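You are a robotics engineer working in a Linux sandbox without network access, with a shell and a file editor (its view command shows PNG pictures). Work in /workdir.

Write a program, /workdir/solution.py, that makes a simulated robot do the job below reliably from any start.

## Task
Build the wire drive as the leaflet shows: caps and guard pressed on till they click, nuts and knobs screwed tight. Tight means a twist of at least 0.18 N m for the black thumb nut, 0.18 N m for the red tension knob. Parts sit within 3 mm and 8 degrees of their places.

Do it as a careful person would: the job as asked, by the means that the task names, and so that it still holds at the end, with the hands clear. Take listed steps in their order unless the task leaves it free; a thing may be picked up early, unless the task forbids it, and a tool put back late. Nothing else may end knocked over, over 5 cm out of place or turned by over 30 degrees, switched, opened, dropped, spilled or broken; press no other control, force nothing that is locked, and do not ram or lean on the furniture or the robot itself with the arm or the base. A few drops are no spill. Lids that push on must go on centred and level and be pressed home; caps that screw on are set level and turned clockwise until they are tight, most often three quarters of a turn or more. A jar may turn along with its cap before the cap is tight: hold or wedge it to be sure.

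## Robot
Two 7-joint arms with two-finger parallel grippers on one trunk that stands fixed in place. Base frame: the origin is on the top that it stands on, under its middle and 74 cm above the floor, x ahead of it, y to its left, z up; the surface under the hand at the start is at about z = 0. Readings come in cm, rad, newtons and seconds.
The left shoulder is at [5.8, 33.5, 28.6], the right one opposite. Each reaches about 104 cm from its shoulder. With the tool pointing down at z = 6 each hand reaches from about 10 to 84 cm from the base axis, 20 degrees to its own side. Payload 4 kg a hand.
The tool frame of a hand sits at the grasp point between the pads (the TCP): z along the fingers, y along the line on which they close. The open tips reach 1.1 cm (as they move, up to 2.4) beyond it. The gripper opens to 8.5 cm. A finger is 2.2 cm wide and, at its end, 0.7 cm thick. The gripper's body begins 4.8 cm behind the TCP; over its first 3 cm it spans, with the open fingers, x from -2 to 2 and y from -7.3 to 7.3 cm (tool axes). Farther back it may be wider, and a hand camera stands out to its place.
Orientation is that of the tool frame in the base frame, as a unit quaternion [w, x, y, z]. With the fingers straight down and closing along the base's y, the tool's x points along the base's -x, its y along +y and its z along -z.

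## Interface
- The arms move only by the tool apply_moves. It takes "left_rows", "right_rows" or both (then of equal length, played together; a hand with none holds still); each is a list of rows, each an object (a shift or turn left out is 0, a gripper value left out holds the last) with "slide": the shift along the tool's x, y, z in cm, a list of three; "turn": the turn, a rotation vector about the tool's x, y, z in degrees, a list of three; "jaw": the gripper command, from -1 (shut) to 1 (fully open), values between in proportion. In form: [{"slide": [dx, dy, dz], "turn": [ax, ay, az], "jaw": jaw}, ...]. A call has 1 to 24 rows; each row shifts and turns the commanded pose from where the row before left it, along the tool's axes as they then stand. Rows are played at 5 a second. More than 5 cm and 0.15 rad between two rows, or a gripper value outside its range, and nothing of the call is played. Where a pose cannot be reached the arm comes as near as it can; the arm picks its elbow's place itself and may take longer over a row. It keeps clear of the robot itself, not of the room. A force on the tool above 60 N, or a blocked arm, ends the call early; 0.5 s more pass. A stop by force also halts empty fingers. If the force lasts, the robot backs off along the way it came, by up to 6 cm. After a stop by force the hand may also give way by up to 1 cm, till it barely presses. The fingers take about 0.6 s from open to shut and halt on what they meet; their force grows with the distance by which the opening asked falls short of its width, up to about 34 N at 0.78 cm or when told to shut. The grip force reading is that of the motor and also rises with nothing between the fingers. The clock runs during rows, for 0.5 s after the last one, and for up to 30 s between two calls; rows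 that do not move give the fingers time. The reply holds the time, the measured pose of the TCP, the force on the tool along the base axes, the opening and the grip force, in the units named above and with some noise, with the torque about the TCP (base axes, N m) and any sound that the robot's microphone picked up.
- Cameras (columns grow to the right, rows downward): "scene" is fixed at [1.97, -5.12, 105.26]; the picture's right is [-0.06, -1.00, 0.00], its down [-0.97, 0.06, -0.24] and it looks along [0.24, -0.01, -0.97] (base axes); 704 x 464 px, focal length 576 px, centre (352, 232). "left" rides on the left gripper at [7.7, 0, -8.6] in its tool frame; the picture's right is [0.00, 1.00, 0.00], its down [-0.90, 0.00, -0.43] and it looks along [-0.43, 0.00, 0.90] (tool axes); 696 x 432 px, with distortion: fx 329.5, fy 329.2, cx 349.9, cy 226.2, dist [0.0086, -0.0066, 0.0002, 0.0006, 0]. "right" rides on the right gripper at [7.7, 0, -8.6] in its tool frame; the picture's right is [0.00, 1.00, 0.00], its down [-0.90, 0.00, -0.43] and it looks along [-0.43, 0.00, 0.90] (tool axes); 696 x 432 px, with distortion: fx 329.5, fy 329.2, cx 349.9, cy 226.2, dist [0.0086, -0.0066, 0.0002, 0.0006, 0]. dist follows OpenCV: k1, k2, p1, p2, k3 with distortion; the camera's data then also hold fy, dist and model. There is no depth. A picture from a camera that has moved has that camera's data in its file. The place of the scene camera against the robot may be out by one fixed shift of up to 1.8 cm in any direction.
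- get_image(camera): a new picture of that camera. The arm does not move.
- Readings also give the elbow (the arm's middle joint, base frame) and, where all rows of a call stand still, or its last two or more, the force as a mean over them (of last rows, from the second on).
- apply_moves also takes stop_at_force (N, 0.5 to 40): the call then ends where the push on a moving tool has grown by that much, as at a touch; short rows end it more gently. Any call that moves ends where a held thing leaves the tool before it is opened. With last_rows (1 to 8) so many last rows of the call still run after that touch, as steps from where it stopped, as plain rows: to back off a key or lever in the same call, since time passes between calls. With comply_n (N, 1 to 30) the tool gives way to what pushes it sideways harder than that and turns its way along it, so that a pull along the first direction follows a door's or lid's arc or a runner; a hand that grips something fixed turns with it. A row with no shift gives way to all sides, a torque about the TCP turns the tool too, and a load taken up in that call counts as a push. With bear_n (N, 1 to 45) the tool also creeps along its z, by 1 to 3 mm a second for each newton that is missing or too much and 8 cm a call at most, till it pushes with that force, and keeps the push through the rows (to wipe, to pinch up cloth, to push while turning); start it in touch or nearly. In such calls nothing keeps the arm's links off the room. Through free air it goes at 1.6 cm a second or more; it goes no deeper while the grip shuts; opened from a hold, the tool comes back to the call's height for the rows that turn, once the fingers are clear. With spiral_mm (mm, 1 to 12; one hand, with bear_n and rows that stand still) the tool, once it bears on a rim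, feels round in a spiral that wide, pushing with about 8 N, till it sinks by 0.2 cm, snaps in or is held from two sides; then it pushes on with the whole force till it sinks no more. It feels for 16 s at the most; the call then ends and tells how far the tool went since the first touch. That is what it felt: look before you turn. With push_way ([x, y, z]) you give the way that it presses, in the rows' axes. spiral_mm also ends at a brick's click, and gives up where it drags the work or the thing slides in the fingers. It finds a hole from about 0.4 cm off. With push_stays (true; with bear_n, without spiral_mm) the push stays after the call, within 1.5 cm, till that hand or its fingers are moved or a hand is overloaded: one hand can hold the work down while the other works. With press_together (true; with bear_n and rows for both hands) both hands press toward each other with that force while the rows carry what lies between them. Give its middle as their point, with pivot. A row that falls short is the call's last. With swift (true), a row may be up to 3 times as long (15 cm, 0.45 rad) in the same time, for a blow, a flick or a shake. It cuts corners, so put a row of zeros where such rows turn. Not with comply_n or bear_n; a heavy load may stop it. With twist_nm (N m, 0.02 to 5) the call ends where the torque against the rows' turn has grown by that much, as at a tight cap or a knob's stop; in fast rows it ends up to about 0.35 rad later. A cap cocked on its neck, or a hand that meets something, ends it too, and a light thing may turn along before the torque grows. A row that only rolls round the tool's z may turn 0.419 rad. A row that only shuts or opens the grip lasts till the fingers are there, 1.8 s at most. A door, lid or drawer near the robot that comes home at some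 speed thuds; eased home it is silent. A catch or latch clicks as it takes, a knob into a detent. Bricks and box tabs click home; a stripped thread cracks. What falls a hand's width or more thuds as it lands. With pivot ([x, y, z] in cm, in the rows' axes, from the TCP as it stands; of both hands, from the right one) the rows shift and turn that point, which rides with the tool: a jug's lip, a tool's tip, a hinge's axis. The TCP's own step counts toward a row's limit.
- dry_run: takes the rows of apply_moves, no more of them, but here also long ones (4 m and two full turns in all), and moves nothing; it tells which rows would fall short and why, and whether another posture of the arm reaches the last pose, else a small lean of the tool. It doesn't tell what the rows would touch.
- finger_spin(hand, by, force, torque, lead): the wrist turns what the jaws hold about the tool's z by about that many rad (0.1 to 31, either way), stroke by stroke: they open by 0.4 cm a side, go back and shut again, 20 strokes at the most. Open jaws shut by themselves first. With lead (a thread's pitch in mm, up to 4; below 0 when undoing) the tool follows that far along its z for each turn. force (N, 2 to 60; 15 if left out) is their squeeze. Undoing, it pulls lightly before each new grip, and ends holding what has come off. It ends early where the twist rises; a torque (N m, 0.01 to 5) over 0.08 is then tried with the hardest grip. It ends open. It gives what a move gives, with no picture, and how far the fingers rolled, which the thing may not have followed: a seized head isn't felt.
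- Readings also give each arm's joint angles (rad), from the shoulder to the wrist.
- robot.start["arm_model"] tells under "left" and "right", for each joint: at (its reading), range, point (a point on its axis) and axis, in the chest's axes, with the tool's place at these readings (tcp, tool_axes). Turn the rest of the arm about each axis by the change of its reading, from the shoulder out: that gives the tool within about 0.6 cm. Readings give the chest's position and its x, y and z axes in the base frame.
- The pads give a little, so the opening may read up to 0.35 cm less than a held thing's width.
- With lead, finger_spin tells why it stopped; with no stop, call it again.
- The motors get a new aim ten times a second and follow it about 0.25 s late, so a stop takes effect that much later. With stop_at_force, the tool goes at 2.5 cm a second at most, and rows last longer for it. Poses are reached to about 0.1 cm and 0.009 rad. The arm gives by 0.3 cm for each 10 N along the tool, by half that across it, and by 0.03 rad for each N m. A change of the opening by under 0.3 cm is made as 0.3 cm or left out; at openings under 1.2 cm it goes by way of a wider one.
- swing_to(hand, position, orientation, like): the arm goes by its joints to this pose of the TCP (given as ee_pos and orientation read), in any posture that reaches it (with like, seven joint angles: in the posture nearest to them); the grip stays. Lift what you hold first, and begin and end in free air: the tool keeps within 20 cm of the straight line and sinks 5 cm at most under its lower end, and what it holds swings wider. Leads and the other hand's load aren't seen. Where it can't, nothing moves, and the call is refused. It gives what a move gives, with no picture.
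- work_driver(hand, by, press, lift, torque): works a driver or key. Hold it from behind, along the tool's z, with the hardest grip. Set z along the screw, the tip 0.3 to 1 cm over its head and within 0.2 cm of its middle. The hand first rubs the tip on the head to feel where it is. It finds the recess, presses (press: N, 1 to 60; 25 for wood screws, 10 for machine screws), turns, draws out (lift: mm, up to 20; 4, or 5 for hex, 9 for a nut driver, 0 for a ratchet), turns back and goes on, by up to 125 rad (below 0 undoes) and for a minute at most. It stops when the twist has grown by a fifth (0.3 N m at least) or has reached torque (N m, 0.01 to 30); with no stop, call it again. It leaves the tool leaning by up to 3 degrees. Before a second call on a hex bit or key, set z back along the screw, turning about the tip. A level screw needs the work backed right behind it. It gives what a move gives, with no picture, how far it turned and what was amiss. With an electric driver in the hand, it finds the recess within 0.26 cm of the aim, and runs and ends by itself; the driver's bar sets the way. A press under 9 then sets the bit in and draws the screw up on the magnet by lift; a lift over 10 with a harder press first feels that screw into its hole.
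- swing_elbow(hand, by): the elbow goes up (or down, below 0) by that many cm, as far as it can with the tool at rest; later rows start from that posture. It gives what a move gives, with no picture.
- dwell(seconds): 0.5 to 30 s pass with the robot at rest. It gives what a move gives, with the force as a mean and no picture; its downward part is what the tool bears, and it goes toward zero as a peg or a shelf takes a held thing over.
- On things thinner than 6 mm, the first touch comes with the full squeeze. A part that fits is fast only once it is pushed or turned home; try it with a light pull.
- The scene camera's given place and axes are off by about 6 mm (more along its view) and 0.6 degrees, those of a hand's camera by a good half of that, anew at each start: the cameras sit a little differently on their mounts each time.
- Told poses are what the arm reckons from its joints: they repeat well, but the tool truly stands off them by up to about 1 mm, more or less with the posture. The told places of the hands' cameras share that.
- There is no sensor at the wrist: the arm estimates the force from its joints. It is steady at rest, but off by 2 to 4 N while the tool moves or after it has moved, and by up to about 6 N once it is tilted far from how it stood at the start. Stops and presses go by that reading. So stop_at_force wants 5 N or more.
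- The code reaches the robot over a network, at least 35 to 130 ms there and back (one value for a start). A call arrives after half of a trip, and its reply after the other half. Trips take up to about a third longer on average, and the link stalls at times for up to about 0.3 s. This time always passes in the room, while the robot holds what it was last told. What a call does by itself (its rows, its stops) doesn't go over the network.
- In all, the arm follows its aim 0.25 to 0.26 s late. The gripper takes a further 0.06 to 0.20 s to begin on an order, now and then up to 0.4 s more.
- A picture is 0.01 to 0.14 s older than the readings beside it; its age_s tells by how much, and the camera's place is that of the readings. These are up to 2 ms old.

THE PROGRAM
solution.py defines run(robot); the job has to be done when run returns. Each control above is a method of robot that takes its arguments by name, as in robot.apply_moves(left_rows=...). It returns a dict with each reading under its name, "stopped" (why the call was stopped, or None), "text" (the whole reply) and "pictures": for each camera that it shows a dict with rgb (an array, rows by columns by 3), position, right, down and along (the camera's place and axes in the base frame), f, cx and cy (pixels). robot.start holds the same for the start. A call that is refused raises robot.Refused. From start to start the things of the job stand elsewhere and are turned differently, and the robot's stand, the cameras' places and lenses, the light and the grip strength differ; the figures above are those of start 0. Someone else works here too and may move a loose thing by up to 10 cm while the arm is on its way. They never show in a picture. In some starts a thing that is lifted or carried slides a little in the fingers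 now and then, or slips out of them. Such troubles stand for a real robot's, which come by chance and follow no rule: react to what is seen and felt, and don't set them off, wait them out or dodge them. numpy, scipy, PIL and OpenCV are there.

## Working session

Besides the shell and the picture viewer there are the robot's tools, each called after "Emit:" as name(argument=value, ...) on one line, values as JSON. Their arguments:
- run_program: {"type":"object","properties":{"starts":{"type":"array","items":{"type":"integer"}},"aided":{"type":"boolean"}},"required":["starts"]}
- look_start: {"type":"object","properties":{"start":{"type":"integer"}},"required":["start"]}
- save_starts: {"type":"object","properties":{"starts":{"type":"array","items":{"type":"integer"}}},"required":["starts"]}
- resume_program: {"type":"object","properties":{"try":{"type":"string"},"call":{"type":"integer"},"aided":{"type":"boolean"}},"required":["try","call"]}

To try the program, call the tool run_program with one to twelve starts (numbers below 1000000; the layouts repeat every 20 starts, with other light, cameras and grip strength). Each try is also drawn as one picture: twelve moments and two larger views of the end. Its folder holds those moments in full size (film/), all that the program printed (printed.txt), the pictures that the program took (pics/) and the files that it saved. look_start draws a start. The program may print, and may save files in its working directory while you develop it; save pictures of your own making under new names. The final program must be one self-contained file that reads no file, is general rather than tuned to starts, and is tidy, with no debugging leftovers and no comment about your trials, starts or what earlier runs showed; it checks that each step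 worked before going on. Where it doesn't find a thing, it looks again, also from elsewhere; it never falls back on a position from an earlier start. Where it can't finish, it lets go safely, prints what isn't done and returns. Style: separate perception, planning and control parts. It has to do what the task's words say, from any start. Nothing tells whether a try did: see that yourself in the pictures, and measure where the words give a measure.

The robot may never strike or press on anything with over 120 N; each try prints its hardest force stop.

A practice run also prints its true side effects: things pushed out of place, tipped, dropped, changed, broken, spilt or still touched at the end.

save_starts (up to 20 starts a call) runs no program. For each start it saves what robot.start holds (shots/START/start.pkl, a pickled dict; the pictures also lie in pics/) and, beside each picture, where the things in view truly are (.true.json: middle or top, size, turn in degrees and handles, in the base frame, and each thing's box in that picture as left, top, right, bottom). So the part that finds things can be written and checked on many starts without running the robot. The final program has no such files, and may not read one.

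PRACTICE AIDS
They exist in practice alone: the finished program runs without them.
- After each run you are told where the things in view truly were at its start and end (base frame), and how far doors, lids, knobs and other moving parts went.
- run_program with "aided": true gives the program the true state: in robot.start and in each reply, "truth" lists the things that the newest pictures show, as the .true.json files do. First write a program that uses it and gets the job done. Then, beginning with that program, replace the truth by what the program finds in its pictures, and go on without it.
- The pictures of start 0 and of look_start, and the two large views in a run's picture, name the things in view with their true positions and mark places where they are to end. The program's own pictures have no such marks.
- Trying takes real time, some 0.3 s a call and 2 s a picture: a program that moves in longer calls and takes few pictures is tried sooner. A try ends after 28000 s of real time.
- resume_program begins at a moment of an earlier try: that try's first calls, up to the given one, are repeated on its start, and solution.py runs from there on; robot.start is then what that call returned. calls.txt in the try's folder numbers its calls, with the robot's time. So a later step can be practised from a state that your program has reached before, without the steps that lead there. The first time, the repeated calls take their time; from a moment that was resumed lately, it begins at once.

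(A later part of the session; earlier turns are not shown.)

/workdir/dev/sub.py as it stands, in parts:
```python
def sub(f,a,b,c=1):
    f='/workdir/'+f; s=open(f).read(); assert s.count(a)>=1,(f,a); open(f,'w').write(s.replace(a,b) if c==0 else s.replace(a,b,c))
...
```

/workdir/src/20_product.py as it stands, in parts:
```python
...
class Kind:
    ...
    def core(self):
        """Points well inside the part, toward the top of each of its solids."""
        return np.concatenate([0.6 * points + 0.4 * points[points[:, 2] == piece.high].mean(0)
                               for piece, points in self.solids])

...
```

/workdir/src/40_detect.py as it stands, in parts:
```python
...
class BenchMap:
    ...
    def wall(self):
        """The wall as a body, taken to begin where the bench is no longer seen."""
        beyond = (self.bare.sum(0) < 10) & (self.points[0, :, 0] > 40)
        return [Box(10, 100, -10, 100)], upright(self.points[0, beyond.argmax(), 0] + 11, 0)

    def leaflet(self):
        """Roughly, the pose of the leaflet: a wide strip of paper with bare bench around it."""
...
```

```bash
cd /workdir; cat src/55_grips.py src/60_hand.py
```

```text
LEAST_GAP = 0.12    # between a finger and anything that it is not to touch
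HEADROOM = 1.3      # over the skyline, between places
LOW_LEVEL = KNOB.height + HEADROOM      # clear of any loose part
GENTLE = 0.85       # the strain of a move in which the hand leans by some 50 degrees


@lru_cache(maxsize=None)
def gripper_probes(opening):
    """Points on the gripper, the room that each wants beyond the least gap, and their patches.

    A patch is a point on the gripper that stands for those within about 3 cm of it.
    """
    points, room = [], []
    for piece in gripper_shape(opening) + [CAMERA_BODY]:
        behind = tip_reach(opening) - piece.high
        spacing, extra = (0.22, 0.0) if behind < 1 else (0.6, 0.2) if behind < 6 else (1.6, 0.7)
        points.append(piece.surface(spacing))
        room.append(np.full(len(points[-1]), extra))
    points = np.concatenate(points)
    patches, patch_of = np.unique(3 * np.round(points / 3), axis=0, return_inverse=True)
    return points, np.concatenate(room), patches, patch_of.ravel()


def bench_gap(tool, opening):
    points, room, _, _ = gripper_probes(round(opening, 1))
    return float((points @ tool[2, :3] + tool[2, 3] - room).min())


def gap(tool, opening, bodies):
    """How far the gripper keeps from the bodies, up to 1 cm."""
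    points, room, patches, patch_of = gripper_probes(round(opening, 1))
    least = 1.0
    for shape, T in bodies:
        step = inverse(T) @ tool
        rough = carry(step, patches)
        low, high = rough.min(0), rough.max(0)
        for piece in solids(shape):
            first, last = piece.bounds(4.3)
            if (first < high).all() and (last > low).all():
                near = (piece.distance(rough) < 4.3)[patch_of]
                least = (piece.distance(carry(step, points[near])) - room[near]).min(initial=least)
    return float(least)


@dataclass
class Grip:
    """A way to take a part: the tool's pose on it and, to shift it, the pose in which it is let go."""
    arm: Arm
    width: float
    opening: float
    tool: np.ndarray
    part: np.ndarray
    target: np.ndarray = None

    @property
    def place(self):
        return self.target @ inverse(self.part) @ self.tool

    def resembles(self, other):
        step = inverse(self.tool) @ other.tool
        return (self.arm is other.arm and length(step[:3, 3]) < 1.5
                and length(rotation_vector(step[:3, :3])) < 0.3)


def lookout(tool):
    """The pose from which the hand sees what it is about to take."""
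    return raised(tool @ pose((0, 0, -6.5)), 5 * np.hypot(*tool[:2, 2]))


def overhead(tool):
    return raised(tool, max(16 - tool[2, 3], 0))


def transit(bench, arm, start, goal, opening, load=None):
    """Poses that lead from start to goal over everything, and no higher than that takes."""
    def cargo(tool):
        return carry(tool @ load.pose, load.kind.hull) if load else tool[None, :3, 3]

    def lifted(tool, level):
        return raised(tool, max(level - min(bench_gap(tool, opening), cargo(tool)[:, 2].min()), 0))

    def crosses(tool):
        return min(gap(tool, opening, block), distance_to(cargo(tool), block).min()) < 1

    over = bench.skyline() + HEADROOM
    block = [([Box(9.8, 5.9, -PLATE_HEIGHT, bench.skyline() - PLATE_HEIGHT)], bench.housing)]
    for level in [LOW_LEVEL] * bool(load) + [over, over + 4, over + 8, over + 14]:
        first, last = lifted(start, level), lifted(goal, level)
        way = [first] + arm.route(first, last, arm.roll(start), stride(load) - 0.2)
        way = [lifted(T, level) for T in way]
        near = [level < over and crosses(T) for T in way]
        way = [lifted(T, over) if any(near[max(k - 1, 0):k + 2]) else T for k, T in enumerate(way)]
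        if all(gap(T, opening, bench.fixtures) > 0.3 for T in way[1:-1]):
            break
    return way + [goal]


def stride(load):
    """The length of a row, which is shorter with a part in the fingers."""
    return 2.7 if load else 4.2


def viewpoint(bench, arm, point, height, roll):
    """A pose in the open and within reach from which the hand's camera looks down on a point."""
    heading = arm.bearing(tool_pose(point, 0)) + roll
    tool = tool_pose(carry(upright(*point[:2], height, heading), (-2, 0, 0)), heading)
    way = arm.to_wrist(tool)
    near, far = (np.sqrt(max(limit ** 2 - way[2] ** 2, 0)) for limit in REACH)
    tool[:2, 3] += (np.clip(length(way[:2]), max(near, 20), far) - length(way[:2])) * unit(way[:2])
    for _ in range(12):
        if gap(tool, FULL_OPENING, bench.fixtures) < 0.8:
            tool[:2, 3] += 2 * unit((35, 25 * arm.side) - tool[:2, 3])
    return tool


def roomy_opening(tool, width, bodies):
    """The opening with which the fingers best fit around a part, and the gap that is left."""
    for spare, wanted in ((1.6, 0.6), (1.0, 0.3), (0.6, 0.0)):
        left = gap(tool, width + spare, bodies)
        if left >= wanted:
            break
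    return width + spare, left + spare / 2


def can_work_at(arm, tool):
    return all(arm.reaches(T) for T in (tool, lookout(tool), overhead(tool)))


def way_is_clear(tool, opening, bodies):
    start = lookout(tool)
    way = [pose(tool[:3, 3] + share * (start - tool)[:3, 3], tool[:3, :3]) for share in (0.3, 0.6, 1)]
    return all(gap(T, opening, bodies) >= LEAST_GAP for T in way + [overhead(start), overhead(tool)])


def arms_for(arms, point):
    """The arms that may take a thing at this point, the nearer one first."""
    return sorted((arm for arm in arms if arm.side * point[1] > -12),
                  key=lambda arm: -arm.side * point[1])


def tool_on_seat(seat, housing, arm):
    """The tool's pose when it has brought the seat's part as low as it can."""
    tips = seat.pose_on(housing, seat.lowest + seat.tips)[:3, 3]
    heading = yaw_of(housing) + np.radians(seat.closing)
    return min((tool_pose(tips + UP * tip_reach(seat.kind.holds[0].width), heading + turn)
                for turn in (np.pi / 2, -np.pi / 2)), key=lambda tool: abs(arm.roll(tool)))


def turn_on_seat(seat, housing, arm, load):
    """The turn about its axis with which the part in the fingers goes onto its seat."""
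    yaw = yaw_of(inverse(housing) @ tool_on_seat(seat, housing, arm) @ load.pose)
    return upright(0, 0, 0, yaw - (wrapped(yaw, seat.kind.period) if seat.kind.period else 0))


def fitting_grips(bench, arms, part, seat):
    """Grips from straight above with which a standing part can go onto its seat, best first."""
    if tilt_of(part.pose) > 0.1:
        return
    hold, bodies = part.kind.holds[0], bench.bodies(without=part)
    position = part.pose[:3, 3] + UP * (seat.tips + tip_reach(hold.width))
    across = yaw_of(part.pose) + np.radians(seat.closing) + np.pi / 2
    turns = np.arange(0, 2 * np.pi - 0.01, part.kind.period or np.pi / 12)
    choices = []
    for arm, turn in product(arms_for(arms, position), turns):
        tool = tool_pose(position, across + turn)
        if can_work_at(arm, tool):
            opening, room = roomy_opening(tool, hold.width, bodies)
            if room - (opening - hold.width) / 2 >= LEAST_GAP:
                cost = 0.3 * abs(arm.roll(tool)) - room - 0.03 * arm.side * position[1]
                choices.append((cost, Grip(arm, hold.width, opening, tool, part.pose)))
    for _, grip in sorted(choices, key=lambda choice: choice[0]):
        if way_is_clear(grip.tool, grip.opening, bodies):
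            yield grip


def closing_lines(part, hold):
    """The directions, not too steep, along which the jaws can close on a hold."""
    axis = part.pose[:3, 2]
    if hold.across:
        ways = [k * part.pose[:3, :3] @ hold.across for k in (1, -1)]
    else:
        level = unit(np.cross(axis, UP)) if abs(axis[2]) < 0.999 else part.pose[:3, 1]
        ways = [rotation(axis * turn) @ level for turn in np.arange(24) * np.pi / 12]
    return [way for way in ways if abs(way[2]) < 0.55]


def tools_on(part, hold, axes):
    """Tool poses with these axes whose pads lie on a hold, the firmest first."""
    T = part.pose
    if not part.kind.period:
        T = T @ upright(0, 0, 0, np.arctan2(T[2, 1], T[2, 0]))
    start, end = carry(T, [hold.start, hold.end])
    stretch = np.linspace(start, end, 30)
    anchor = end - min(0.7, length(end - start) / 2) * unit(end - start)
    rated = []
    for depth, aside in product((-0.1, 0.05, 0.25, 0.45, 0.7), (0, 0.35, -0.35, 0.65, -0.65)):
        tips = anchor - axes @ (aside, 0, -depth)
        x, _, z = ((stretch - tips) @ axes).T
        contact = length(end - start) * np.mean((np.abs(x) < 1.0) & (z < -0.05) & (z > -3.5))
        if contact >= 0.45:
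            rated.append((0.4 * abs(aside) - min(contact, 1.2),
                          pose(tips - tip_reach(hold.width) * axes[:, 2], axes)))
    return [tool for _, tool in sorted(rated, key=lambda item: item[0])]


def free_spots(bench, arm, part, tried):
    """Places on bare bench, away from the grips tried, where an arm can put a part; best first."""
    points = bench.map.points.reshape(-1, 3)
    wide = cv2.erode(np.uint8(bench.map.bare), np.ones((7, 7))).reshape(-1) > 0
    span = np.linalg.norm(points[:, :2] - arm.shoulder[:2], axis=1)
    points = points[wide & (span > 33) & (span < 52) & (points[:, 0] > 18)
                    & (arm.side * points[:, 1] > 5) & (np.abs(points[:, 1]) < 52)
                    & (points[:, 0] % 4 == 0) & (points[:, 1] % 4 == 0)]
    room = np.minimum(distance_to(points + UP, bench.bodies(without=part)), 7)
    space = np.minimum(distance_to(points + UP, bench.fixed_bodies()), 12)
    cost = np.linalg.norm(points - part.middle, axis=1) - 6 * room - 2 * space
    return [points[k] for k in np.argsort(cost)
            if room[k] > 4.5 and all(length(points[k] - grip.part[:3, 3]) > 6 for grip in tried)][:12]


def righting_turns(part, closing):
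    """Turns that leave a part to fall upright, or onto its side if it is upside down, with costs."""
    tilt = tilt_of(part.pose)
    axles = [unit(np.cross(part.pose[:3, 2], UP))] if tilt < 3.1 else [closing, -closing]
    rest, leeway = (0, part.kind.steadiness) if tilt < 1.75 else (np.pi / 2, 0.5)
    return [(rotation(axle * (tilt - rest - share * leeway)), 3 * share)
            for axle in axles for share in (0, 0.3, 0.6) if tilt > rest + share * leeway]


def moves_for(arms, part, righting, limit):
    """Ways to hold a part and to turn it before it is let go, up to a limit of strain; best first."""
    def strain(axes):
        return length(axes[2] - (0.1, 0, -1)) + 4 * abs(axes[2, 1])

    moves = []
    for arm, (rank, hold) in product(arms_for(arms, part.middle), enumerate(part.kind.holds)):
        bias = 0.5 * (rank > 0) - 0.01 * arm.side * part.middle[1]
        for way in closing_lines(part, hold):
            turns = righting_turns(part, way) if righting else [(np.eye(3), 0)]
            for lean, (turn, cost) in product(np.radians(np.arange(-45, 56, 5)), turns):
                axes = tool_axes(np.arctan2(way[0], -way[1]), lean, -np.arcsin(way[2]))
                cost += max(strain(axes), strain(turn @ axes))
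                if cost < limit and (turn @ axes)[2, 2] < -0.4:
                    moves.append((cost + bias, arm, hold, axes, turn))
    return [move[1:] for move in sorted(moves, key=lambda move: move[0])]


class Shifts:
    """Plans how to bring a part that cannot go straight to its seat to a free spot, standing."""

    def __init__(self, bench, arms, part, limit=np.inf, tried=()):
        self.arms, self.limit = arms, limit
        self.bodies = bench.bodies(without=part)
        self.spots = {arm: free_spots(bench, arm, part, tried) for arm in arms}
        self.verdicts = {}

    def grips(self, part, righting, most=None):
        for arm, hold, axes, turn in moves_for(self.arms, part, righting, self.limit)[:most]:
            if can_work_at(arm, pose(part.middle + 2 * UP, axes)):
                grip = self.grip_with(arm, part, hold, axes, turn @ part.pose[:3, :3])
                if grip and (grip := self.bound(grip, part.kind)):
                    yield grip

    def grip_with(self, arm, part, hold, axes, rest):
        """The firmest grip with these tool axes that can put the part down with the axes rest."""
        for tool in tools_on(part, hold, axes):
            grip = Grip(arm, hold.width, hold.width, tool, part.pose, part.kind.resting(0, 0, rest))
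            if (min(bench_gap(T, hold.width) for T in (tool, grip.place)) >= LEAST_GAP
                    and gap(tool, hold.width + 0.5, [part.body]) >= 0.1):
                grip.opening, room = roomy_opening(tool, hold.width, self.bodies)
                usable = (room >= 0.5 and can_work_at(arm, tool)
                          and way_is_clear(tool, grip.opening, self.bodies))
                return grip if usable else None
        return None

    def bound(self, grip, kind):
        """The grip with its target at the first spot where the hand has room."""
        arm, opening = grip.arm, grip.width + 2
        for (x, y, _), turn in product(self.spots[arm], np.radians([105, -105, 75, -75, 30, -30])):
            heading = np.arctan2(y - arm.shoulder[1], x - arm.shoulder[0]) + turn
            axes = rotation((0, 0, heading - heading_of(grip.place))) @ grip.target[:3, :3]
            bound = replace(grip, target=kind.resting(x, y, axes))
            if (can_work_at(arm, bound.place) and gap(bound.place, opening, self.bodies) > 0.8
                    and way_is_clear(bound.place, opening, self.bodies)
                    and self.leads_on(Sighting(kind, kind.settled(bound.target)))):
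                return bound
        return None

    def leads_on(self, part):
        """Whether a part that has been put down stands, or can be righted from there."""
        key = tuple(np.round(part.pose[:3, 2:], 1).ravel())
        if key not in self.verdicts:
            self.verdicts[key] = tilt_of(part.pose) < 0.1 or any(self.grips(part, True, 400))
        return self.verdicts[key]


def options(bench, arms, seat, tried):
    """Parts for the seat, each with a grip on it; best first."""
    parts = bench.parts(seat.kind)
    for part in parts:
        yield from ((part, grip) for grip in fitting_grips(bench, arms, part, seat))
    for limit, righting, part in product((GENTLE, np.inf), (True, False), parts):
        if not righting or tilt_of(part.pose) > 0.1:
            shifts = Shifts(bench, arms, part, limit, tried)
            yield from ((part, grip) for grip in shifts.grips(part, righting))


def spare_place(bench, arms, kind, grip):
    """Where a part in the fingers can be put down as it lay: at a free spot, or else where it was."""
    shifts = Shifts(bench, arms, Sighting(kind, grip.part))
    bound = shifts.bound(replace(grip, target=kind.resting(0, 0, grip.part[:3, :3])), kind)
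    return bound.target if bound else grip.part


def next_grip(bench, arms, seat, tried):
    return next((option for option in options(bench, arms, seat, tried)
                 if not any(map(option[1].resembles, tried))), None)


# ----------------------------------------------------------------------------
# Control
# ----------------------------------------------------------------------------

EASY_POSTURE = [0, 0.2, 0, 1.5, 0, 1.4, 0]


class Trouble(Exception):
    """A step did not work."""


class Shortfall(Trouble):
    """The arm did not reach a pose."""


class Link:
    """Calls the robot, keeps its latest readings and counts the clicks that it hears."""

    def __init__(self, robot):
        self.robot = robot
        self.readings = robot.start
        self.clicks = 0

    def call(self, name, **arguments):
        try:
            self.readings = getattr(self.robot, name)(**arguments)
        except self.robot.Refused as refusal:
            raise Trouble(f"{name} was refused: {refusal}") from refusal
        sounds = self.readings["text"].partition("heard:")[2].partition("\n")[0]
        self.clicks += "snap" in sounds or "click" in sounds
        return self.readings

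    def picture(self, camera):
        return self.robot.get_image(camera=camera)["pictures"][camera]


class Hand:
    """Moves one arm and its gripper.

    aim is the pose last commanded, and load the part in the fingers, with its
    pose in the tool's frame.
    """

    def __init__(self, link, name):
        self.link = link
        self.name = name
        self.arm = Arm(name, link.robot.start)
        self.aim = self.pose
        self.mount = np.zeros(6)
        self.load = None
        self.fell_short = False

    def reading(self, name):
        return self.link.readings[f"{self.name}_{name}"]

    @property
    def pose(self):
        w, x, y, z = self.reading("orientation")
        return pose(self.reading("ee_pos"), Rotation.from_quat([x, y, z, w]).as_matrix())

    @property
    def opening(self):
        return self.reading("gripper_width")

    def rows_through(self, poses):
        rows = []
        for T in poses:
            step = inverse(self.aim) @ T
            turn = rotation_vector(step[:3, :3])
            count = int(np.ceil(max(length(step[:3, 3]) / 4.9, length(turn) / 0.148, 1)))
            for k in range(count):
                slide = rotation(-turn * k / count) @ step[:3, 3] / count
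                rows.append({"slide": slide.tolist(), "turn": np.degrees(turn / count).tolist()})
            self.aim = T
        return rows

    def play(self, rows, **options):
        """Plays rows; returns why they were stopped, or None."""
        for first in range(0, len(rows), 24):
            stop = self.link.call("apply_moves", **{f"{self.name}_rows": rows[first:first + 24]},
                                  **options)["stopped"]
            if self.load and self.opening < 0.5:
                self.load, self.aim = None, self.pose
                raise Trouble("the part slipped out of the fingers")
            if stop:
                self.aim = self.pose
                return stop
        return None

    def route(self, goals):
        poses = [self.aim]
        roll = -self.arm.side * self.reading("joint angles")[6]
        for goal in goals:
            leg = self.arm.route(poses[-1], goal, roll, stride(self.load))
            for before, after in zip(poses[-1:] + leg, leg):
                roll += wrapped(self.arm.roll(after) - self.arm.roll(before))
            poses += leg
        return poses[1:]

    def is_at(self, T):
        miss = inverse(T) @ self.pose
        return length(miss[:3, 3]) < 0.3 and length(rotation_vector(miss[:3, :3])) < 0.03

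    def move(self, *goals, opening=None):
        """Moves through free air by way of the goals."""
        for legs in (goals, goals[-1:]):
            rows = self.rows_through(self.route(legs))
            if opening is not None:
                rows[0]["jaw"] = jaw_for(opening)
            stop = self.play(rows)
            if not stop and self.is_at(self.aim):
                self.aim = between(self.aim, self.pose, 0.5)
                return
            self.aim = self.pose
            if stop:
                raise Trouble(f"the {self.name} hand was stopped ({stop})")
        self.fell_short = True
        raise Shortfall(f"the {self.name} hand did not arrive")

    @property
    def is_cramped(self):
        """Whether the arm has fallen short, or its wrist has bent over backward."""
        return self.fell_short or self.reading("joint angles")[5] < 0

    def stretch(self, goal):
        """Rises, and swings by the joints to the goal, into an easy posture."""
        self.play(self.rows_through([raised(self.aim, max(goal[2, 3] - self.aim[2, 3], 0))]))
        x, y, z, w = Rotation.from_matrix(goal[:3, :3]).as_quat()
        self.fell_short = False
        try:
            self.link.call("swing_to", hand=self.name, position=goal[:3, 3].tolist(),
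                           orientation=[w, x, y, z], like=EASY_POSTURE)
        except Trouble as trouble:
            print(trouble)
        self.aim = self.pose

    def creep(self, goal, force=6.0, step=0.25):
        """Goes straight to the goal unless it touches something; tells whether it did."""
        count = int(np.ceil(max(length((goal - self.aim)[:3, 3]) / step, 1)))
        way = [between(self.aim, goal, (k + 1) / count) for k in range(count)]
        return self.play(self.rows_through(way), stop_at_force=force) is not None

    def feel_for_hole(self):
        """Feels round in a spiral; tells whether the part sank or was caught at the sides."""
        start = self.pose
        stop = self.play([{}] * 3, bear_n=6, spiral_mm=3)
        self.aim = self.pose
        return bool(stop) or length((self.pose - start)[:2, 3]) < 0.15

    def shut(self):
        self.play([{"jaw": -1.0}])

    def let_go(self, spare):
        """Opens the fingers by this much."""
        self.load = None
        self.play([{"jaw": jaw_for(self.opening + spare)}])

    def spin(self, torque):
        """Screws on what is between the fingers for a while; returns the twist that ended it, or 0."""
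        self.load = None
        stop = self.link.call("finger_spin", hand=self.name, by=20, force=15, torque=torque,
                              lead=1.0)["stopped"]
        self.aim = self.pose
        if not stop:
            return 0.0
        if "torque asked for" in stop:
            return torque
        if reached := re.search(r"at about ([0-9.]+) N m", stop):
            return float(reached[1])
        raise Trouble(f"screwing was stopped ({stop})")

    def look(self):
        return View(self.link.picture(self.name), self.mount,
                    [(gripper_shape(self.opening), self.pose)])


def jaw_for(opening):
    return float(np.clip(2 * opening / FULL_OPENING - 1, -1, 1))


def move_together(hands, goals):
    """Moves both hands at once, each on its own side."""
    plans = [hand.rows_through(hand.route([goal])) for hand, goal in zip(hands, goals)]
    count = max(len(rows) for rows in plans)
    plans = [rows + [{}] * (count - len(rows)) for rows in plans]
    for first in range(0, count, 24):
        rows = {f"{hand.name}_rows": plan[first:first + 24] for hand, plan in zip(hands, plans)}
        if hands[0].link.call("apply_moves", **rows)["stopped"]:
            break
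    for hand, goal in zip(hands, goals):
        if not hand.is_at(goal):
            hand.aim = hand.pose
            hand.move(goal)
```

```bash
cd /workdir; cat src/70_build.py; cat dev/t_log.py; cat dev/core.py
```

```text
ATTEMPTS = 8            # for each part
HOVER = 4.1             # a part's height over the plate while the hand takes aim
UNSEEN_SLIDE = 0.45     # how far a part may have slid in the fingers since the last look
HEIGHT_DOUBT = 0.4      # how far off one view may put the height of a part on its seat
TIGHT = 0.2             # N m, a little over the twist that counts as tight
SCREWING_TORQUE = 0.3   # N m
# x, y toward the hand's own side, and heading and lean in degrees
SURVEY = [(26, 30, 0, 0), (50, 22, 0, 0), (44, 42, 0, 30), (44, 46, 0, 0)]
SECOND_SURVEY = [(32, 50, -80, 0), (52, 40, 30, 20), (50, 20, 70, 0), (30, 20, -30, 0),
                 (26, 52, 0, -15), (44, 46, 0, 0)]


class Builder:
    """Does the job step by step."""

    def __init__(self, robot):
        self.link = Link(robot)
        self.hands = [Hand(self.link, name) for name in ("left", "right")]
        self.arms = [hand.arm for hand in self.hands]
        self.hand = self.hands[0]
        self.bench = Bench(robot.start)
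        self.grip = None
        self.tried = []

    def build(self):
        self.get_bearings()
        for seat in SEATS:
            self.install(seat)

    # Getting about

    @property
    def parking(self):
        return tool_pose((44, 46 * self.hand.arm.side, 34), 0)

    def go(self, goal, opening=None, tries=2):
        """Goes to the goal over everything, if need be from a fresh posture."""
        hand = self.hand
        if hand.is_cramped:
            hand.stretch(self.parking)
        way = transit(self.bench, hand.arm, hand.aim, goal, opening or hand.opening, hand.load)
        try:
            hand.move(*way, opening=opening)
        except Shortfall:
            if tries == 1:
                raise
            self.go(goal, opening, tries - 1)

    def park(self):
        if length((self.hand.aim - self.parking)[:3, 3]) > 1:
            self.go(self.parking)

    def use(self, arm):
        """Makes this arm the working one, once the other is out of its way."""
        if self.hand.arm is not arm:
            self.park()
            self.hand = next(hand for hand in self.hands if hand.arm is arm)

    def look(self):
        view = self.hand.look()
        self.bench.revise([view], self.hand.load)
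        return view

    # Finding things

    def survey(self, places):
        """Each hand's views of its half of the bench."""
        views = [[], []]
        for x, y, heading, lean in places:
            move_together(self.hands, [
                tool_pose((x, y * arm.side, 34), np.radians(heading) * arm.side, np.radians(lean))
                for arm in self.arms])
            for hand, own in zip(self.hands, views):
                own.append(hand.look())
        return views

    def circle(self, point, heights=(17, 26, 17)):
        """The working hand's views of a point from three sides."""
        arm, views = self.hand.arm, []
        for roll, height in zip((80, 0, -80), heights):
            self.go(viewpoint(self.bench, arm, point, height, arm.side * np.radians(roll)))
            views.append(self.hand.look())
        return views

    def get_bearings(self):
        """Finds the housing, corrects the cameras' mounts on it, and finds the parts."""
        views = [[], []]
        for places in (SURVEY, SECOND_SURVEY):
            views = [old + new for old, new in zip(views, self.survey(places))]
            housing, agreed = locate_housing(views[0] + views[1])
            if agreed < 0.7:
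                continue
            for hand, own in zip(self.hands, views):
                self.use(hand.arm)
                own += self.circle(housing[:3, 3])
            if calibration := calibrate(views, housing):
                break
            self.park()
        else:
            raise Trouble("the housing was not found")
        self.bench.housing, (self.hands[0].mount, self.hands[1].mount) = calibration
        self.bench.chart(views[0] + views[1])

    def reconsider(self, part):
        """Forgets a doubtful sighting and looks at its place from all round."""
        self.use(arms_for(self.arms, part.middle)[0])
        views = self.circle(part.middle)
        self.bench.loose.remove(part)
        self.bench.revise(views)

    def search(self, kind):
        """Looks from other places, and if need be starts afresh, until no part of a kind is missing."""
        for places, afresh in ((SURVEY, False), (SECOND_SURVEY, False), (SURVEY, True)):
            if kind in self.bench.missing():
                self.park()
                if afresh:
                    self.bench.loose = []
                self.bench.revise(sum(self.survey(places), []))
        if not self.bench.parts(kind):
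            raise Trouble("the part was not found")

    # Handling a part

    def approach(self, part, grip):
        """Looks at a part from close by; returns the grip as corrected, or None if it is void."""
        self.use(grip.arm)
        self.go(lookout(grip.tool), grip.opening)
        view = self.look()
        if part not in self.bench.loose:
            return None
        others = self.bench.bodies(without=part)
        seen = examine(part, view, others)
        if seen.score < 0.45:
            self.reconsider(part)
            raise Trouble("the part does not show clearly")
        self.bench.loose.remove(part)
        self.bench.loose.append(replace(seen, score=1.0))
        tool = seen.pose @ inverse(grip.part) @ grip.tool
        if not seen.is_near(part) or gap(tool, grip.opening, others) < min(
                gap(grip.tool, grip.opening, others) - 0.1, 2 * LEAST_GAP):
            return None
        return replace(grip, tool=tool, part=seen.pose)

    def pick(self, kind, grip):
        hand = self.hand
        self.bench.loose = [part for part in self.bench.loose if part.pose is not grip.part]
        hand.creep(grip.tool, 8, 0.5)
        if not hand.is_at(grip.tool):
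            raise Trouble("the fingers did not get down to the part")
        hand.shut()
        leeway = 0.25 if grip.target is None else 0.45
        if abs(hand.opening + 0.1 - grip.width) > leeway:
            hand.let_go(grip.opening - hand.opening)
            raise Trouble("the fingers did not close on the part")
        held = inverse(hand.pose) @ grip.part
        held[1, 3] = (inverse(grip.tool) @ grip.part)[1, 3]
        hand.load = Sighting(kind, held)

    def check_load(self, view):
        """Corrects the pose of the part in the fingers; tells whether it showed as expected."""
        seen = refine_held(self.hand.load, view, self.hand.pose)
        if seen.score > 0.4:
            self.hand.load = seen
        return seen.score > 0.4

    def put_down(self, target):
        """Carries the part in the fingers to a place on the bench and sets it down."""
        hand, kind = self.hand, self.hand.load.kind
        self.go(raised(target @ inverse(hand.load.pose), 5))
        self.check_load(self.look())
        place = target @ inverse(hand.load.pose)
        others = [part.body for part in self.bench.loose]
        if gap(place, hand.opening + 2, others) < 0.3:
            raise Trouble("the spot for the part is no longer free")
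        hand.move(raised(place, 2))
        hand.creep(raised(place, -min(0.3, bench_gap(place, hand.opening) - 0.05)), 5, 0.2)
        released = hand.pose @ hand.load.pose
        hand.let_go(1.5)
        self.bench.loose.append(Sighting(kind, kind.settled(released)))
        hand.move(lookout(hand.aim))

    def fetch(self, seat):
        """Takes a part for the seat, after standing it up or moving it into the open if need be."""
        searched = False
        for _ in range(10):
            if seat.kind in self.bench.missing() and not (searched and self.bench.parts(seat.kind)):
                searched = True
                self.search(seat.kind)
            option = next_grip(self.bench, self.arms, seat, self.tried)
            if not option:
                self.tried = []
                self.reconsider(min(self.bench.parts(seat.kind), key=lambda part: part.score))
                raise Trouble("there is no way to take the part")
            part, grip = option
            self.tried.append(grip)
            self.grip = self.approach(part, grip)
            if self.grip:
                self.pick(seat.kind, self.grip)
            if self.grip and self.grip.target is not None:
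                self.put_down(self.grip.target)
                continue
            self.tried.pop()
            if self.grip:
                return
        raise Trouble("the part could not be taken")

    # Working on the housing

    def sight_housing(self, view, other):
        """Corrects the housing's pose by a view in which this other body hides some of it."""
        bench = self.bench
        near, wide = (find_housing(view, bench.housing, bench.fitted, [other], limit)
                      for limit in (0.2, 1.2))
        housing, agreed = wide if wide[1] > near[1] + 0.08 else near
        if agreed > 0.57:
            bench.housing = housing
            return
        housing, agreed = locate_housing(self.circle(bench.housing[:3, 3], (26, 30, 26)), bench.fitted)
        if agreed > 0.6:
            bench.housing = upright(*housing[:2, 3], PLATE_HEIGHT, yaw_of(housing))
        raise Trouble("the housing was not where it had been")

    def depth_left(self, seat):
        """How much lower the fingers can bring the part."""
        tool = inverse(self.bench.housing) @ self.hand.pose
        if seat.drops:
            return tool[2, 3] - tip_reach(self.hand.opening) - seat.tips - seat.lowest
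        return (tool @ self.hand.load.pose)[2, 3] - seat.lowest

    def lower(self, seat):
        """Lowers the part, feeling for its hole where it is blocked; tells whether it got down.

        A nut or knob stands hardly higher on its stud's end than on its thread,
        so its hole is always felt for.
        """
        hand, screwed = self.hand, seat.kind.fastening == "screw"
        slack = 0.2 if seat.drops else min(UNSEEN_SLIDE, (seat.entry - seat.lowest) / 2)
        aim = hand.aim
        for _ in range(4):
            start = self.depth_left(seat)
            hand.creep(raised(hand.aim, -start - (0 if seat.drops else 0.35)), 6, 0.2)
            blocked = self.depth_left(seat) > max(slack, start - 0.55)
            caught = (blocked or screwed) and hand.feel_for_hole()
            if length((hand.pose - aim)[:2, 3]) > 0.6:
                return False
            if caught and not seat.drops:
                slack = UNSEEN_SLIDE
            if self.depth_left(seat) < slack and (caught or not screwed):
                return True
            if not caught and seat.lowest + self.depth_left(seat) > seat.entry - 0.2:
                hand.creep(raised(aim, hand.aim[2, 3] + 0.3 - aim[2, 3]), 12)
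        return False

    def insert(self, seat):
        """Brings the part in the fingers down onto its pin or into its socket."""
        hand, bench = self.hand, self.bench
        turn = turn_on_seat(seat, bench.housing, hand.arm, hand.load)

        def tool_at(z):
            return seat.pose_on(bench.housing, z) @ turn @ inverse(hand.load.pose)

        self.go(tool_at(HOVER))
        view = hand.look()
        if not self.check_load(view):
            raise Trouble("the part is not in the fingers as it was taken")
        self.sight_housing(view, (seat.kind.shape, hand.pose @ hand.load.pose))
        hand.move(tool_at(seat.entry + 0.35))
        if not self.lower(seat):
            if hand.creep(raised(hand.aim, HOVER - seat.lowest - self.depth_left(seat)), 12):
                hand.let_go(0.5)
            raise Trouble("the part does not go onto its seat")

    def step_back(self):
        self.hand.move(raised(self.hand.aim, 5))

    def press(self, seat):
        """Presses a cap or the guard with the shut fingers until it clicks."""
        hand, clicks = self.hand, self.link.clicks
        top = seat.pose_on(self.bench.housing, seat.z + seat.kind.height)[:3, 3]
        tool = pose(top + UP * tip_reach(0), hand.aim[:3, :3])
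        hand.shut()
        for force in (22, 30, 38):
            hand.move(raised(tool, 0.9))
            hand.creep(raised(tool, -0.06 * force), force, 0.15)
            if self.link.clicks > clicks:
                hand.move(raised(tool, 5), opening=4.0)
                return
        raise Trouble("the part did not click")

    def screw(self):
        start = self.hand.pose
        for _ in range(6):
            twist = self.hand.spin(SCREWING_TORQUE)
            if length((self.hand.pose - start)[:2, 3]) > 0.55:
                raise Trouble("the part has left its thread")
            if twist >= TIGHT:
                return
        raise Trouble("the part does not get tight")

    def sight_seat(self, seat):
        """The seat's part as the working hand sees it, and its height over the plate."""
        view = self.hand.look()
        self.sight_housing(view, seat.body_on(self.bench.housing))
        seen = find_on_seat(seat, view, self.bench.housing, self.bench.fitted_bodies())
        return seen, (inverse(self.bench.housing) @ seen.pose)[2, 3]

    def confirm(self, seat, z):
        """Checks that the part sits level on its seat at about this height."""
        seen, height = self.sight_seat(seat)
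        if seen.score < 0.5 or height > z + HEIGHT_DOUBT or tilt_of(seen.pose) > 0.1:
            raise Trouble("the part is not on its seat as it should be")

    def fasten(self, seat):
        if seat.kind.fastening == "screw":
            self.screw()
        elif self.hand.load:
            self.hand.let_go(0.5)
        self.step_back()
        if seat.kind.fastening == "click":
            self.confirm(seat, seat.lowest)
            self.press(seat)
        self.confirm(seat, seat.z)

    # Putting things right

    def put_back(self):
        self.put_down(spare_place(self.bench, self.arms, self.hand.load.kind, self.grip))

    def return_to_seat(self, seat):
        """Tells whether the part is on its seat, and if so brings the hand back to fasten it."""
        tool = tool_on_seat(seat, self.bench.housing, self.hand.arm)
        self.go(raised(tool, 5), seat.kind.holds[0].width + 0.8)
        seen, height = self.sight_seat(seat)
        if seen.score < 0.57:
            return False
        if height > (seat.z if seat.kind.fastening == "loose" else seat.lowest) + HEIGHT_DOUBT:
            self.bench.loose.append(seen)
            return False
        if seat.kind.fastening == "screw":
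            tool = tool_on_seat(seat, self.bench.housing, self.hand.arm)
            self.hand.creep(raised(tool, min(height - seat.lowest, 0)))
        return True

    def recover(self, seat):
        """Empties the hand and finds out where the seat's part is; tells whether it is on its seat."""
        hand = self.hand
        if hand.load:
            self.put_back()
            return False
        place = hand.pose[:3, 3]
        if place[2] < 16:
            hand.move(lookout(hand.aim))
        if seat.kind in self.bench.missing():
            self.bench.revise(self.circle(place, (22, 26, 22)))
        return seat.kind in self.bench.missing() and self.return_to_seat(seat)

    def install(self, seat):
        """Fits the seat's part, starting again after any trouble."""
        self.tried = []
        for attempt in range(ATTEMPTS):
            try:
                if not (attempt and self.recover(seat)):
                    self.fetch(seat)
                    self.insert(seat)
                self.fasten(seat)
                self.bench.fitted.append(seat)
                return
            except Trouble as trouble:
                print(f"{seat.kind.name}: {trouble}")
        raise Trouble(f"the {seat.kind.name} could not be fitted")

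    def withdraw(self):
        """Sets down whatever is in the fingers and takes the hands clear."""
        try:
            if self.hand.load:
                self.put_back()
            self.park()
        except Trouble as trouble:
            print(f"withdrawing: {trouble}")


def run(robot):
    builder = Builder(robot)
    try:
        builder.build()
    except Exception as trouble:
        left = [seat.kind.name for seat in SEATS if seat not in builder.bench.fitted]
        print(f"Not finished, because {trouble}. Still to fit: {', '.join(left)}.")
    else:
        print("The wire drive is built.")
    builder.withdraw()

# ---- dev trace
import pickle,time,os
KINDS=list(dict.fromkeys(seat.kind for seat in SEATS))
np.set_printoptions(precision=2,suppress=True,linewidth=200)
_T=open('trace.txt','w'); _N=[0]; _B=[None]; _PICS=[]; _t0=time.process_time()
def note(*a): print(*a,file=_T,flush=True)
_print=print
def print(*a,**k):
    _print(*a,**k)
    if 'file' not in k: note('!!',*a)
_call=Link.call
def _logged(self,name,**k):
    _N[0]+=1; b=_B[0]
    r=_call(self,name,**k)
    h=next((h for h in b.hands if h.name==(k.get('hand') or k.get('camera')) or h.name+'_rows' in k),b.hand)
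    t=r['text']; extra=' '.join(l for l in t.split('\n') if l.startswith(('heard','stopped','fingers rolled')))
    extra=extra.replace('the force on the tool changed by as much as was asked','FORCE').split('; the commanded pose')[0][:200]
    opts={a:v for a,v in k.items() if not a.endswith('rows') and a not in('hand','camera')}
    note(' #%d %.0fs %s %s'%(_N[0],r['clock'],name[:5],h.name[0]),len(k.get(h.name+'_rows',[])) or '',opts or '',h.pose[:3,3],'h%.0f w%.2f'%(np.degrees(heading_of(h.pose)),h.opening),'F',h.reading('contact_force'),extra)
    return r
Link.call=_logged
_TR=[None]
def _pic(self,camera):
    _N[0]+=1; b=_B[0]; B=b.bench; h=next(h for h in b.hands if h.name==camera)
    r=self.robot.get_image(camera=camera); _TR[0]=r.get('truth'); note(' #%d picture'%_N[0],camera)
    _PICS.append(dict(n=_N[0],hand=h.name,pose=h.pose,opening=h.opening,mount=h.mount,housing=B.housing,fitted=len(B.fitted),load=h.load and (KINDS.index(h.load.kind),h.load.pose),
        loose=[(KINDS.index(p.kind),p.pose,p.score) for p in B.loose],truth=r.get('truth'),bare=np.packbits(B.map.bare),paper=np.packbits(B.map.paper)))
    pickle.dump(_PICS,open('pics.pkl','wb'))
    return r['pictures'][camera]
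Link.picture=_pic
_init=Builder.__init__
def _i(self,robot): _B[0]=self; _init(self,robot); pickle.dump({k:v for k,v in robot.start.items() if k!='pictures'},open('start.pkl','wb'))
Builder.__init__=_i
def _wrap(owner,name,after=None,before=None):
    f=owner[name] if isinstance(owner,dict) else getattr(owner,name)
    def g(*a,**k):
        s=before and before(*a,**k)
        r=f(*a,**k)
        if after: after(r,s,*a,**k)
        return r
    owner.__setitem__(name,g) if isinstance(owner,dict) else setattr(owner,name,g)
def _truth(kind,point):
    tr=_TR[0] or []
    tr=tr.get('things',[]) if isinstance(tr,dict) else tr
    c=[t for t in tr if t['name']==kind.name and 'centre' in t]
    if not c: return ''
    t=min(c,key=lambda t:length(np.array(t['centre'])-point)); return 'TRUE-d %s tilt %s'%(np.array(t['centre'])-point,t.get('tilt'))
def _d(p): return '%s%s %s %.2f'%(p.kind.name,'*%.0f'%np.degrees(tilt_of(p.pose)) if tilt_of(p.pose)>.1 else '',p.middle,p.score)
G=globals()
_build=Builder.build
def _bld(self):
    try: _build(self)
    except Exception as e:
        if not isinstance(e,Trouble):
            import traceback; note(traceback.format_exc())
        raise
Builder.build=_bld
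_wrap(Builder,'install',before=lambda s,seat:note('== %d %s cpu %.0f'%(SEATS.index(seat),seat.kind.name,time.process_time()-_t0)))
for _n in ('recover','put_down','press','screw','insert'): _wrap(Builder,_n,before=(lambda n:lambda *a:note('-',n))(_n))
_wrap(G,'examine',lambda r,s,p,*a:note('  seen',_d(r),r.middle-p.middle,_truth(r.kind,r.middle)))
_wrap(G,'refine_held',lambda r,s,l,v,tool:note('  held',r.middle-l.middle,np.degrees(rotation_vector(r.pose[:3,:3]@l.pose[:3,:3].T)),'%.2f'%r.score,_truth(r.kind,carry(tool,r.middle))))
_wrap(Builder,'sight_housing',lambda r,s,b,*a:note('  housing',(b.bench.housing-s)[:3,3],'%.2f'%np.degrees(wrapped(yaw_of(b.bench.housing)-yaw_of(s)))),lambda b,*a:b.bench.housing)
_wrap(G,'find_on_seat',lambda r,s,seat,v,H,o:note('  onseat',(inverse(seat.pose_on(H))@r.pose)[:3,3],'tilt %.1f'%np.degrees(tilt_of(r.pose)),'%.2f'%r.score,_truth(r.kind,r.middle)))
_wrap(G,'next_grip',lambda r,s,*a:note('  grip',r and (_d(r[0]),r[1].arm.name,'direct' if r[1].target is None else 'shift','open %.1f'%r[1].opening,'lean %.0f'%np.degrees(np.arctan2(r[1].tool[2,0],-r[1].tool[2,2])))))
def _rev(r,s,B,*a):
    gone=[p for p in s if p not in B.loose]; new=[p for p in B.loose if p not in s]
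    if gone or new: note('  revise gone:',[_d(p) for p in gone],'new:',[_d(p) for p in new],'missing',[k.name for k in B.missing(*a[1:])])
_wrap(Bench,'revise',_rev,lambda B,*a:list(B.loose))
def _cr(r,s,h,*a,**k):
    b=_B[0]
    if h.load and b.bench.housing is not None: note('    part at',carry(inverse(b.bench.housing)@h.pose,h.load.pose[:3,3]))
_wrap(Hand,'creep',_cr); _wrap(Hand,'feel_for_hole',_cr)
import glob,pickle,json,sys,os
def _load(g):
    for f in sorted(glob.glob('/workdir/src/*.py')): exec(compile(open(f).read(),f,'exec'),g)
_load(globals()); KINDS=list(dict.fromkeys(seat.kind for seat in SEATS))
np.set_printoptions(precision=3,suppress=True,linewidth=170)
def loadpic(f):
    p=json.load(open(f[:-4]+'.json')); p['rgb']=cv2.imread(f)[:,:,::-1]; return p
def overlay(view,items,centre=None,r=60,size=400,others=()):
    "items: (shape,T)"
    c=view.project(items[0][1][:3,3]+[0,0,.8]) if centre is None else view.project(centre)
    k=size/(2*r); M=np.array([[k,0,size/2-k*c[0]],[0,k,size/2-k*c[1]]])
    im=cv2.warpAffine(np.clip(view.image,0,255).astype(np.uint8)[:,:,::-1].copy(),M,(size,size),flags=cv2.INTER_CUBIC)
    for sh,T in items:
        e=Edges(view,sh,T,others)
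        for p in e.place(T)[0] if len(e) else []:
            q=(p-c)*k+size/2; cv2.circle(im,(int(q[0]*8),int(q[1]*8)),8,(255,0,255),-1,cv2.LINE_AA,3)
    return im
def sheet(ims,n,f='/workdir/view/a.png'):
    ims=list(ims)
    while len(ims)%n: ims.append(ims[0]*0)
    cv2.imwrite(f,np.vstack([np.hstack(ims[i:i+n]) for i in range(0,len(ims),n)]))
def fit_params(views,make,x0,reaches=(5,3,2,1.5),sig=None,others=()):
    "make(x)->(shape,T); fits free shape parameters by moving the edge samples numerically"
    x=np.array(x0,float)+np.random.default_rng(0).uniform(.001,.004,len(x0)); sig=np.ones(len(x)) if sig is None else np.array(sig,float)
    def raw(v,x,ref):
        sh,T=make(x); eye=carry(inverse(T),v.eye); out=[]
        for piece,rp in zip(sh,ref):
            for (p,w),(q,_) in zip(piece.edges(eye,.15),rp.edges(eye,.15)):
                if len(p)!=len(q): return None
                out.append(p)
        return carry(T,np.concatenate(out))
    for reach in reaches:
        sh,T=make(x); J=[];r=[];W=[]
        for v in views:
            e=Edges(v,sh,T,others)
            if not len(e): continue
            e.measure(T,reach); allp=raw(v,x,sh); P=carry(T,e.points)
            idx=np.linalg.norm(allp[None]-P[:,None],axis=2).argmin(1); j=[]
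            for k in range(len(x)):
                for h in (1e-4,-1e-4):
                    y=x.copy(); y[k]+=h; q=raw(v,y,sh)
                    if q is not None and len(q)==len(allp): break
                j.append(((v.project(q[idx])-v.project(allp[idx]))*e.normals).sum(1)/h)
            J.append(np.array(j).T); r.append(e.misfit(T)); W.append(e.weights)
        J=np.vstack(J); r=np.concatenate(r); W=np.concatenate(W); d=np.zeros(len(x))
        for _ in range(10):
            w=W/(1+((r+J@d)/(.25*reach))**2)
            d=-np.linalg.solve(J.T@(J*w[:,None])+np.diag(1/sig**2),J.T@(w*r)+(x-x0)/sig**2)
        x=x+d
    return x,np.median(abs(r+J@d)[W>0])
import types
class Run:
    "a logged run: views with their bench state"
    def __init__(s,d):
        s.d=d=sorted(glob.glob('/workdir/runs/'+d+'*'))[0]; s.log=pickle.load(open(d+'/pics.pkl','rb')); s.start=pickle.load(open(d+'/start.pkl','rb'))
        s.files=[f for f in sorted(glob.glob(d+'/pics/*.png'),key=lambda f:int(os.path.basename(f).split('_')[0])) if not os.path.basename(f).startswith('000')]
        s.idx={e['n']:i for i,e in enumerate(s.log)}; s.mounts={e['hand']:e['mount'] for e in s.log}
    def e(s,n): return s.log[s.idx[n]]
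    def view(s,n):
        e=s.e(n); return View(loadpic(s.files[s.idx[n]]),s.mounts[e['hand']],[(gripper_shape(e['opening']),e['pose'])])
    def ns(s): return [e['n'] for e in s.log]
    def bench(s,n):
        e=s.e(n); B=Bench(s.start); B.housing=e['housing'] if e['housing'] is not None else next(x['housing'] for x in s.log if x['housing'] is not None)
        B.fitted=SEATS[:e['fitted']]; B.loose=[Sighting(KINDS[k],T,sc) for k,T,sc in e['loose']]
        sh=B.map.bare.shape; l=s.log[-1]
        B.map.bare=np.unpackbits(l['bare'])[:sh[0]*sh[1]].reshape(sh)>0; B.map.paper=np.unpackbits(l['paper'])[:sh[0]*sh[1]].reshape(sh)>0
        L=B.map.leaflet()
        if L is not None: B.fixtures.append((LEAFLET,L))
        return B
    def arms(s): return [Arm(n,s.start) for n in ('left','right')]
    def load(s,n):
        l=s.e(n)['load']; return l and Sighting(KINDS[l[0]],l[1])
```

```bash
cd /workdir; export OMP_NUM_THREADS=1 OPENBLAS_NUM_THREADS=1
python3 - <<'E'
exec(open('/workdir/dev/sub.py').read())
s=open('dev/core.py').read()
a=s.index("        B.map.bare=np.unpackbits"); b=s.index("        L=B.map.leaflet()")
s=s[:a]+"""        cols=110 if len(l['bare'])*8>=140*110 else 95
        for nm in ('bare','paper'):
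            getattr(B.map,nm)[:,:cols]=np.unpackbits(l[nm])[:140*cols].reshape(140,cols)>0
        if cols==110: B.fixtures.append(B.map.wall())
"""+s[b:]
open('dev/core.py','w').write(s)
E
cat dev/y9.py; echo ------; cat dev/stress.sh; ls dev; cat dev/sub.py
```

```text
# plan all logged layouts
exec(open('/workdir/dev/core.py').read())
for r in sorted(glob.glob('runs/018*')+glob.glob('runs/019*')+glob.glob('runs/020*')):
    R=Run(r[5:]); A=R.arms(); n=next(n for n in R.ns() if R.e(n)['loose'])
    try: B=R.bench(n)
    except Exception as e: print(r,e); continue
    out=[]
    for seat in SEATS:
        for k in range(4):
            o=next_grip(B,A,seat,[])
            if not o: out.append('NONE '+seat.kind.name+str([(np.round(p.middle[:2]),round(np.degrees(tilt_of(p.pose)))) for p in B.loose if p.kind is seat.kind])); break
            B.loose.remove(o[0])
            if o[1].target is None: break
            g=o[1]; out.append('%s%d>%d%s'%(seat.kind.name.split()[-1][:2],np.degrees(np.arcsin(g.tool[2,0])),np.degrees(np.arcsin(g.place[2,0])),'b%d'%np.degrees(np.arcsin(g.tool[2,1])) if abs(g.tool[2,1])>.05 else '')+('w%.1f'%g.width if g.width!=seat.kind.holds[0].width else ''))
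            B.loose.append(Sighting(seat.kind,seat.kind.settled(g.target)))
        B.fitted=B.fitted+[seat]
    print(r[14:],' '.join(out))
------
export OMP_NUM_THREADS=1 OPENBLAS_NUM_THREADS=1
(timeout 560 python3 -u dev/y5.py ${1:-250} 1 $2 > /tmp/o1 &  timeout 560 python3 -u dev/y5.py ${1:-250} 2 $2 > /tmp/o2; wait); cat /tmp/o1 /tmp/o2 | sed "s/col.leaf.hous.part//; s/'//g" | cut -c1-150
ba.pkl
ba.py
ba2.pkl
ba2.py
cal0.pkl
core.py
f.sh
fails.pkl
fails1.pkl
fails2.pkl
geo.py
lib0.py
lint.py
mk.sh
p1.py
parts.py
parts2.py
pins.py
pv.py
seats.py
stress.sh
sub.py
t_a.py
t_b.py
t_c.py
t_d.py
t_log.py
t_reach.py
t_state.py
t_survey.py
tr.sh
v1.py
v10.py
v11.py
v12.py
v2.py
v3.py
v4.py
v5.py
v6.py
v7.py
v8.py
v9.py
w1.py
w2.py
w3.py
w4.py
why.py
x1.py
x10.py
x11.py
x12.py
x13.py
x14.py
x15.py
x16.py
x2.py
x3.py
x4.py
x5.py
x6.py
x7.py
x8.py
x9.py
y1.py
y2.py
y3.py
y4.py
y5.py
y6.py
y7.py
y8.py
y9.py
z1.py
z2.py
z3.py
z4.py
z5.py
def sub(f,a,b,c=1):
    f='/workdir/'+f; s=open(f).read(); assert s.count(a)>=1,(f,a); open(f,'w').write(s.replace(a,b) if c==0 else s.replace(a,b,c))
def cut(f,a,b,new):
    "replace from marker a up to (not including) marker b"
    f='/workdir/'+f; s=open(f).read(); i=s.index(a); j=s.index(b,i+1) if b else len(s); open(f,'w').write(s[:i]+new+s[j:])
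```

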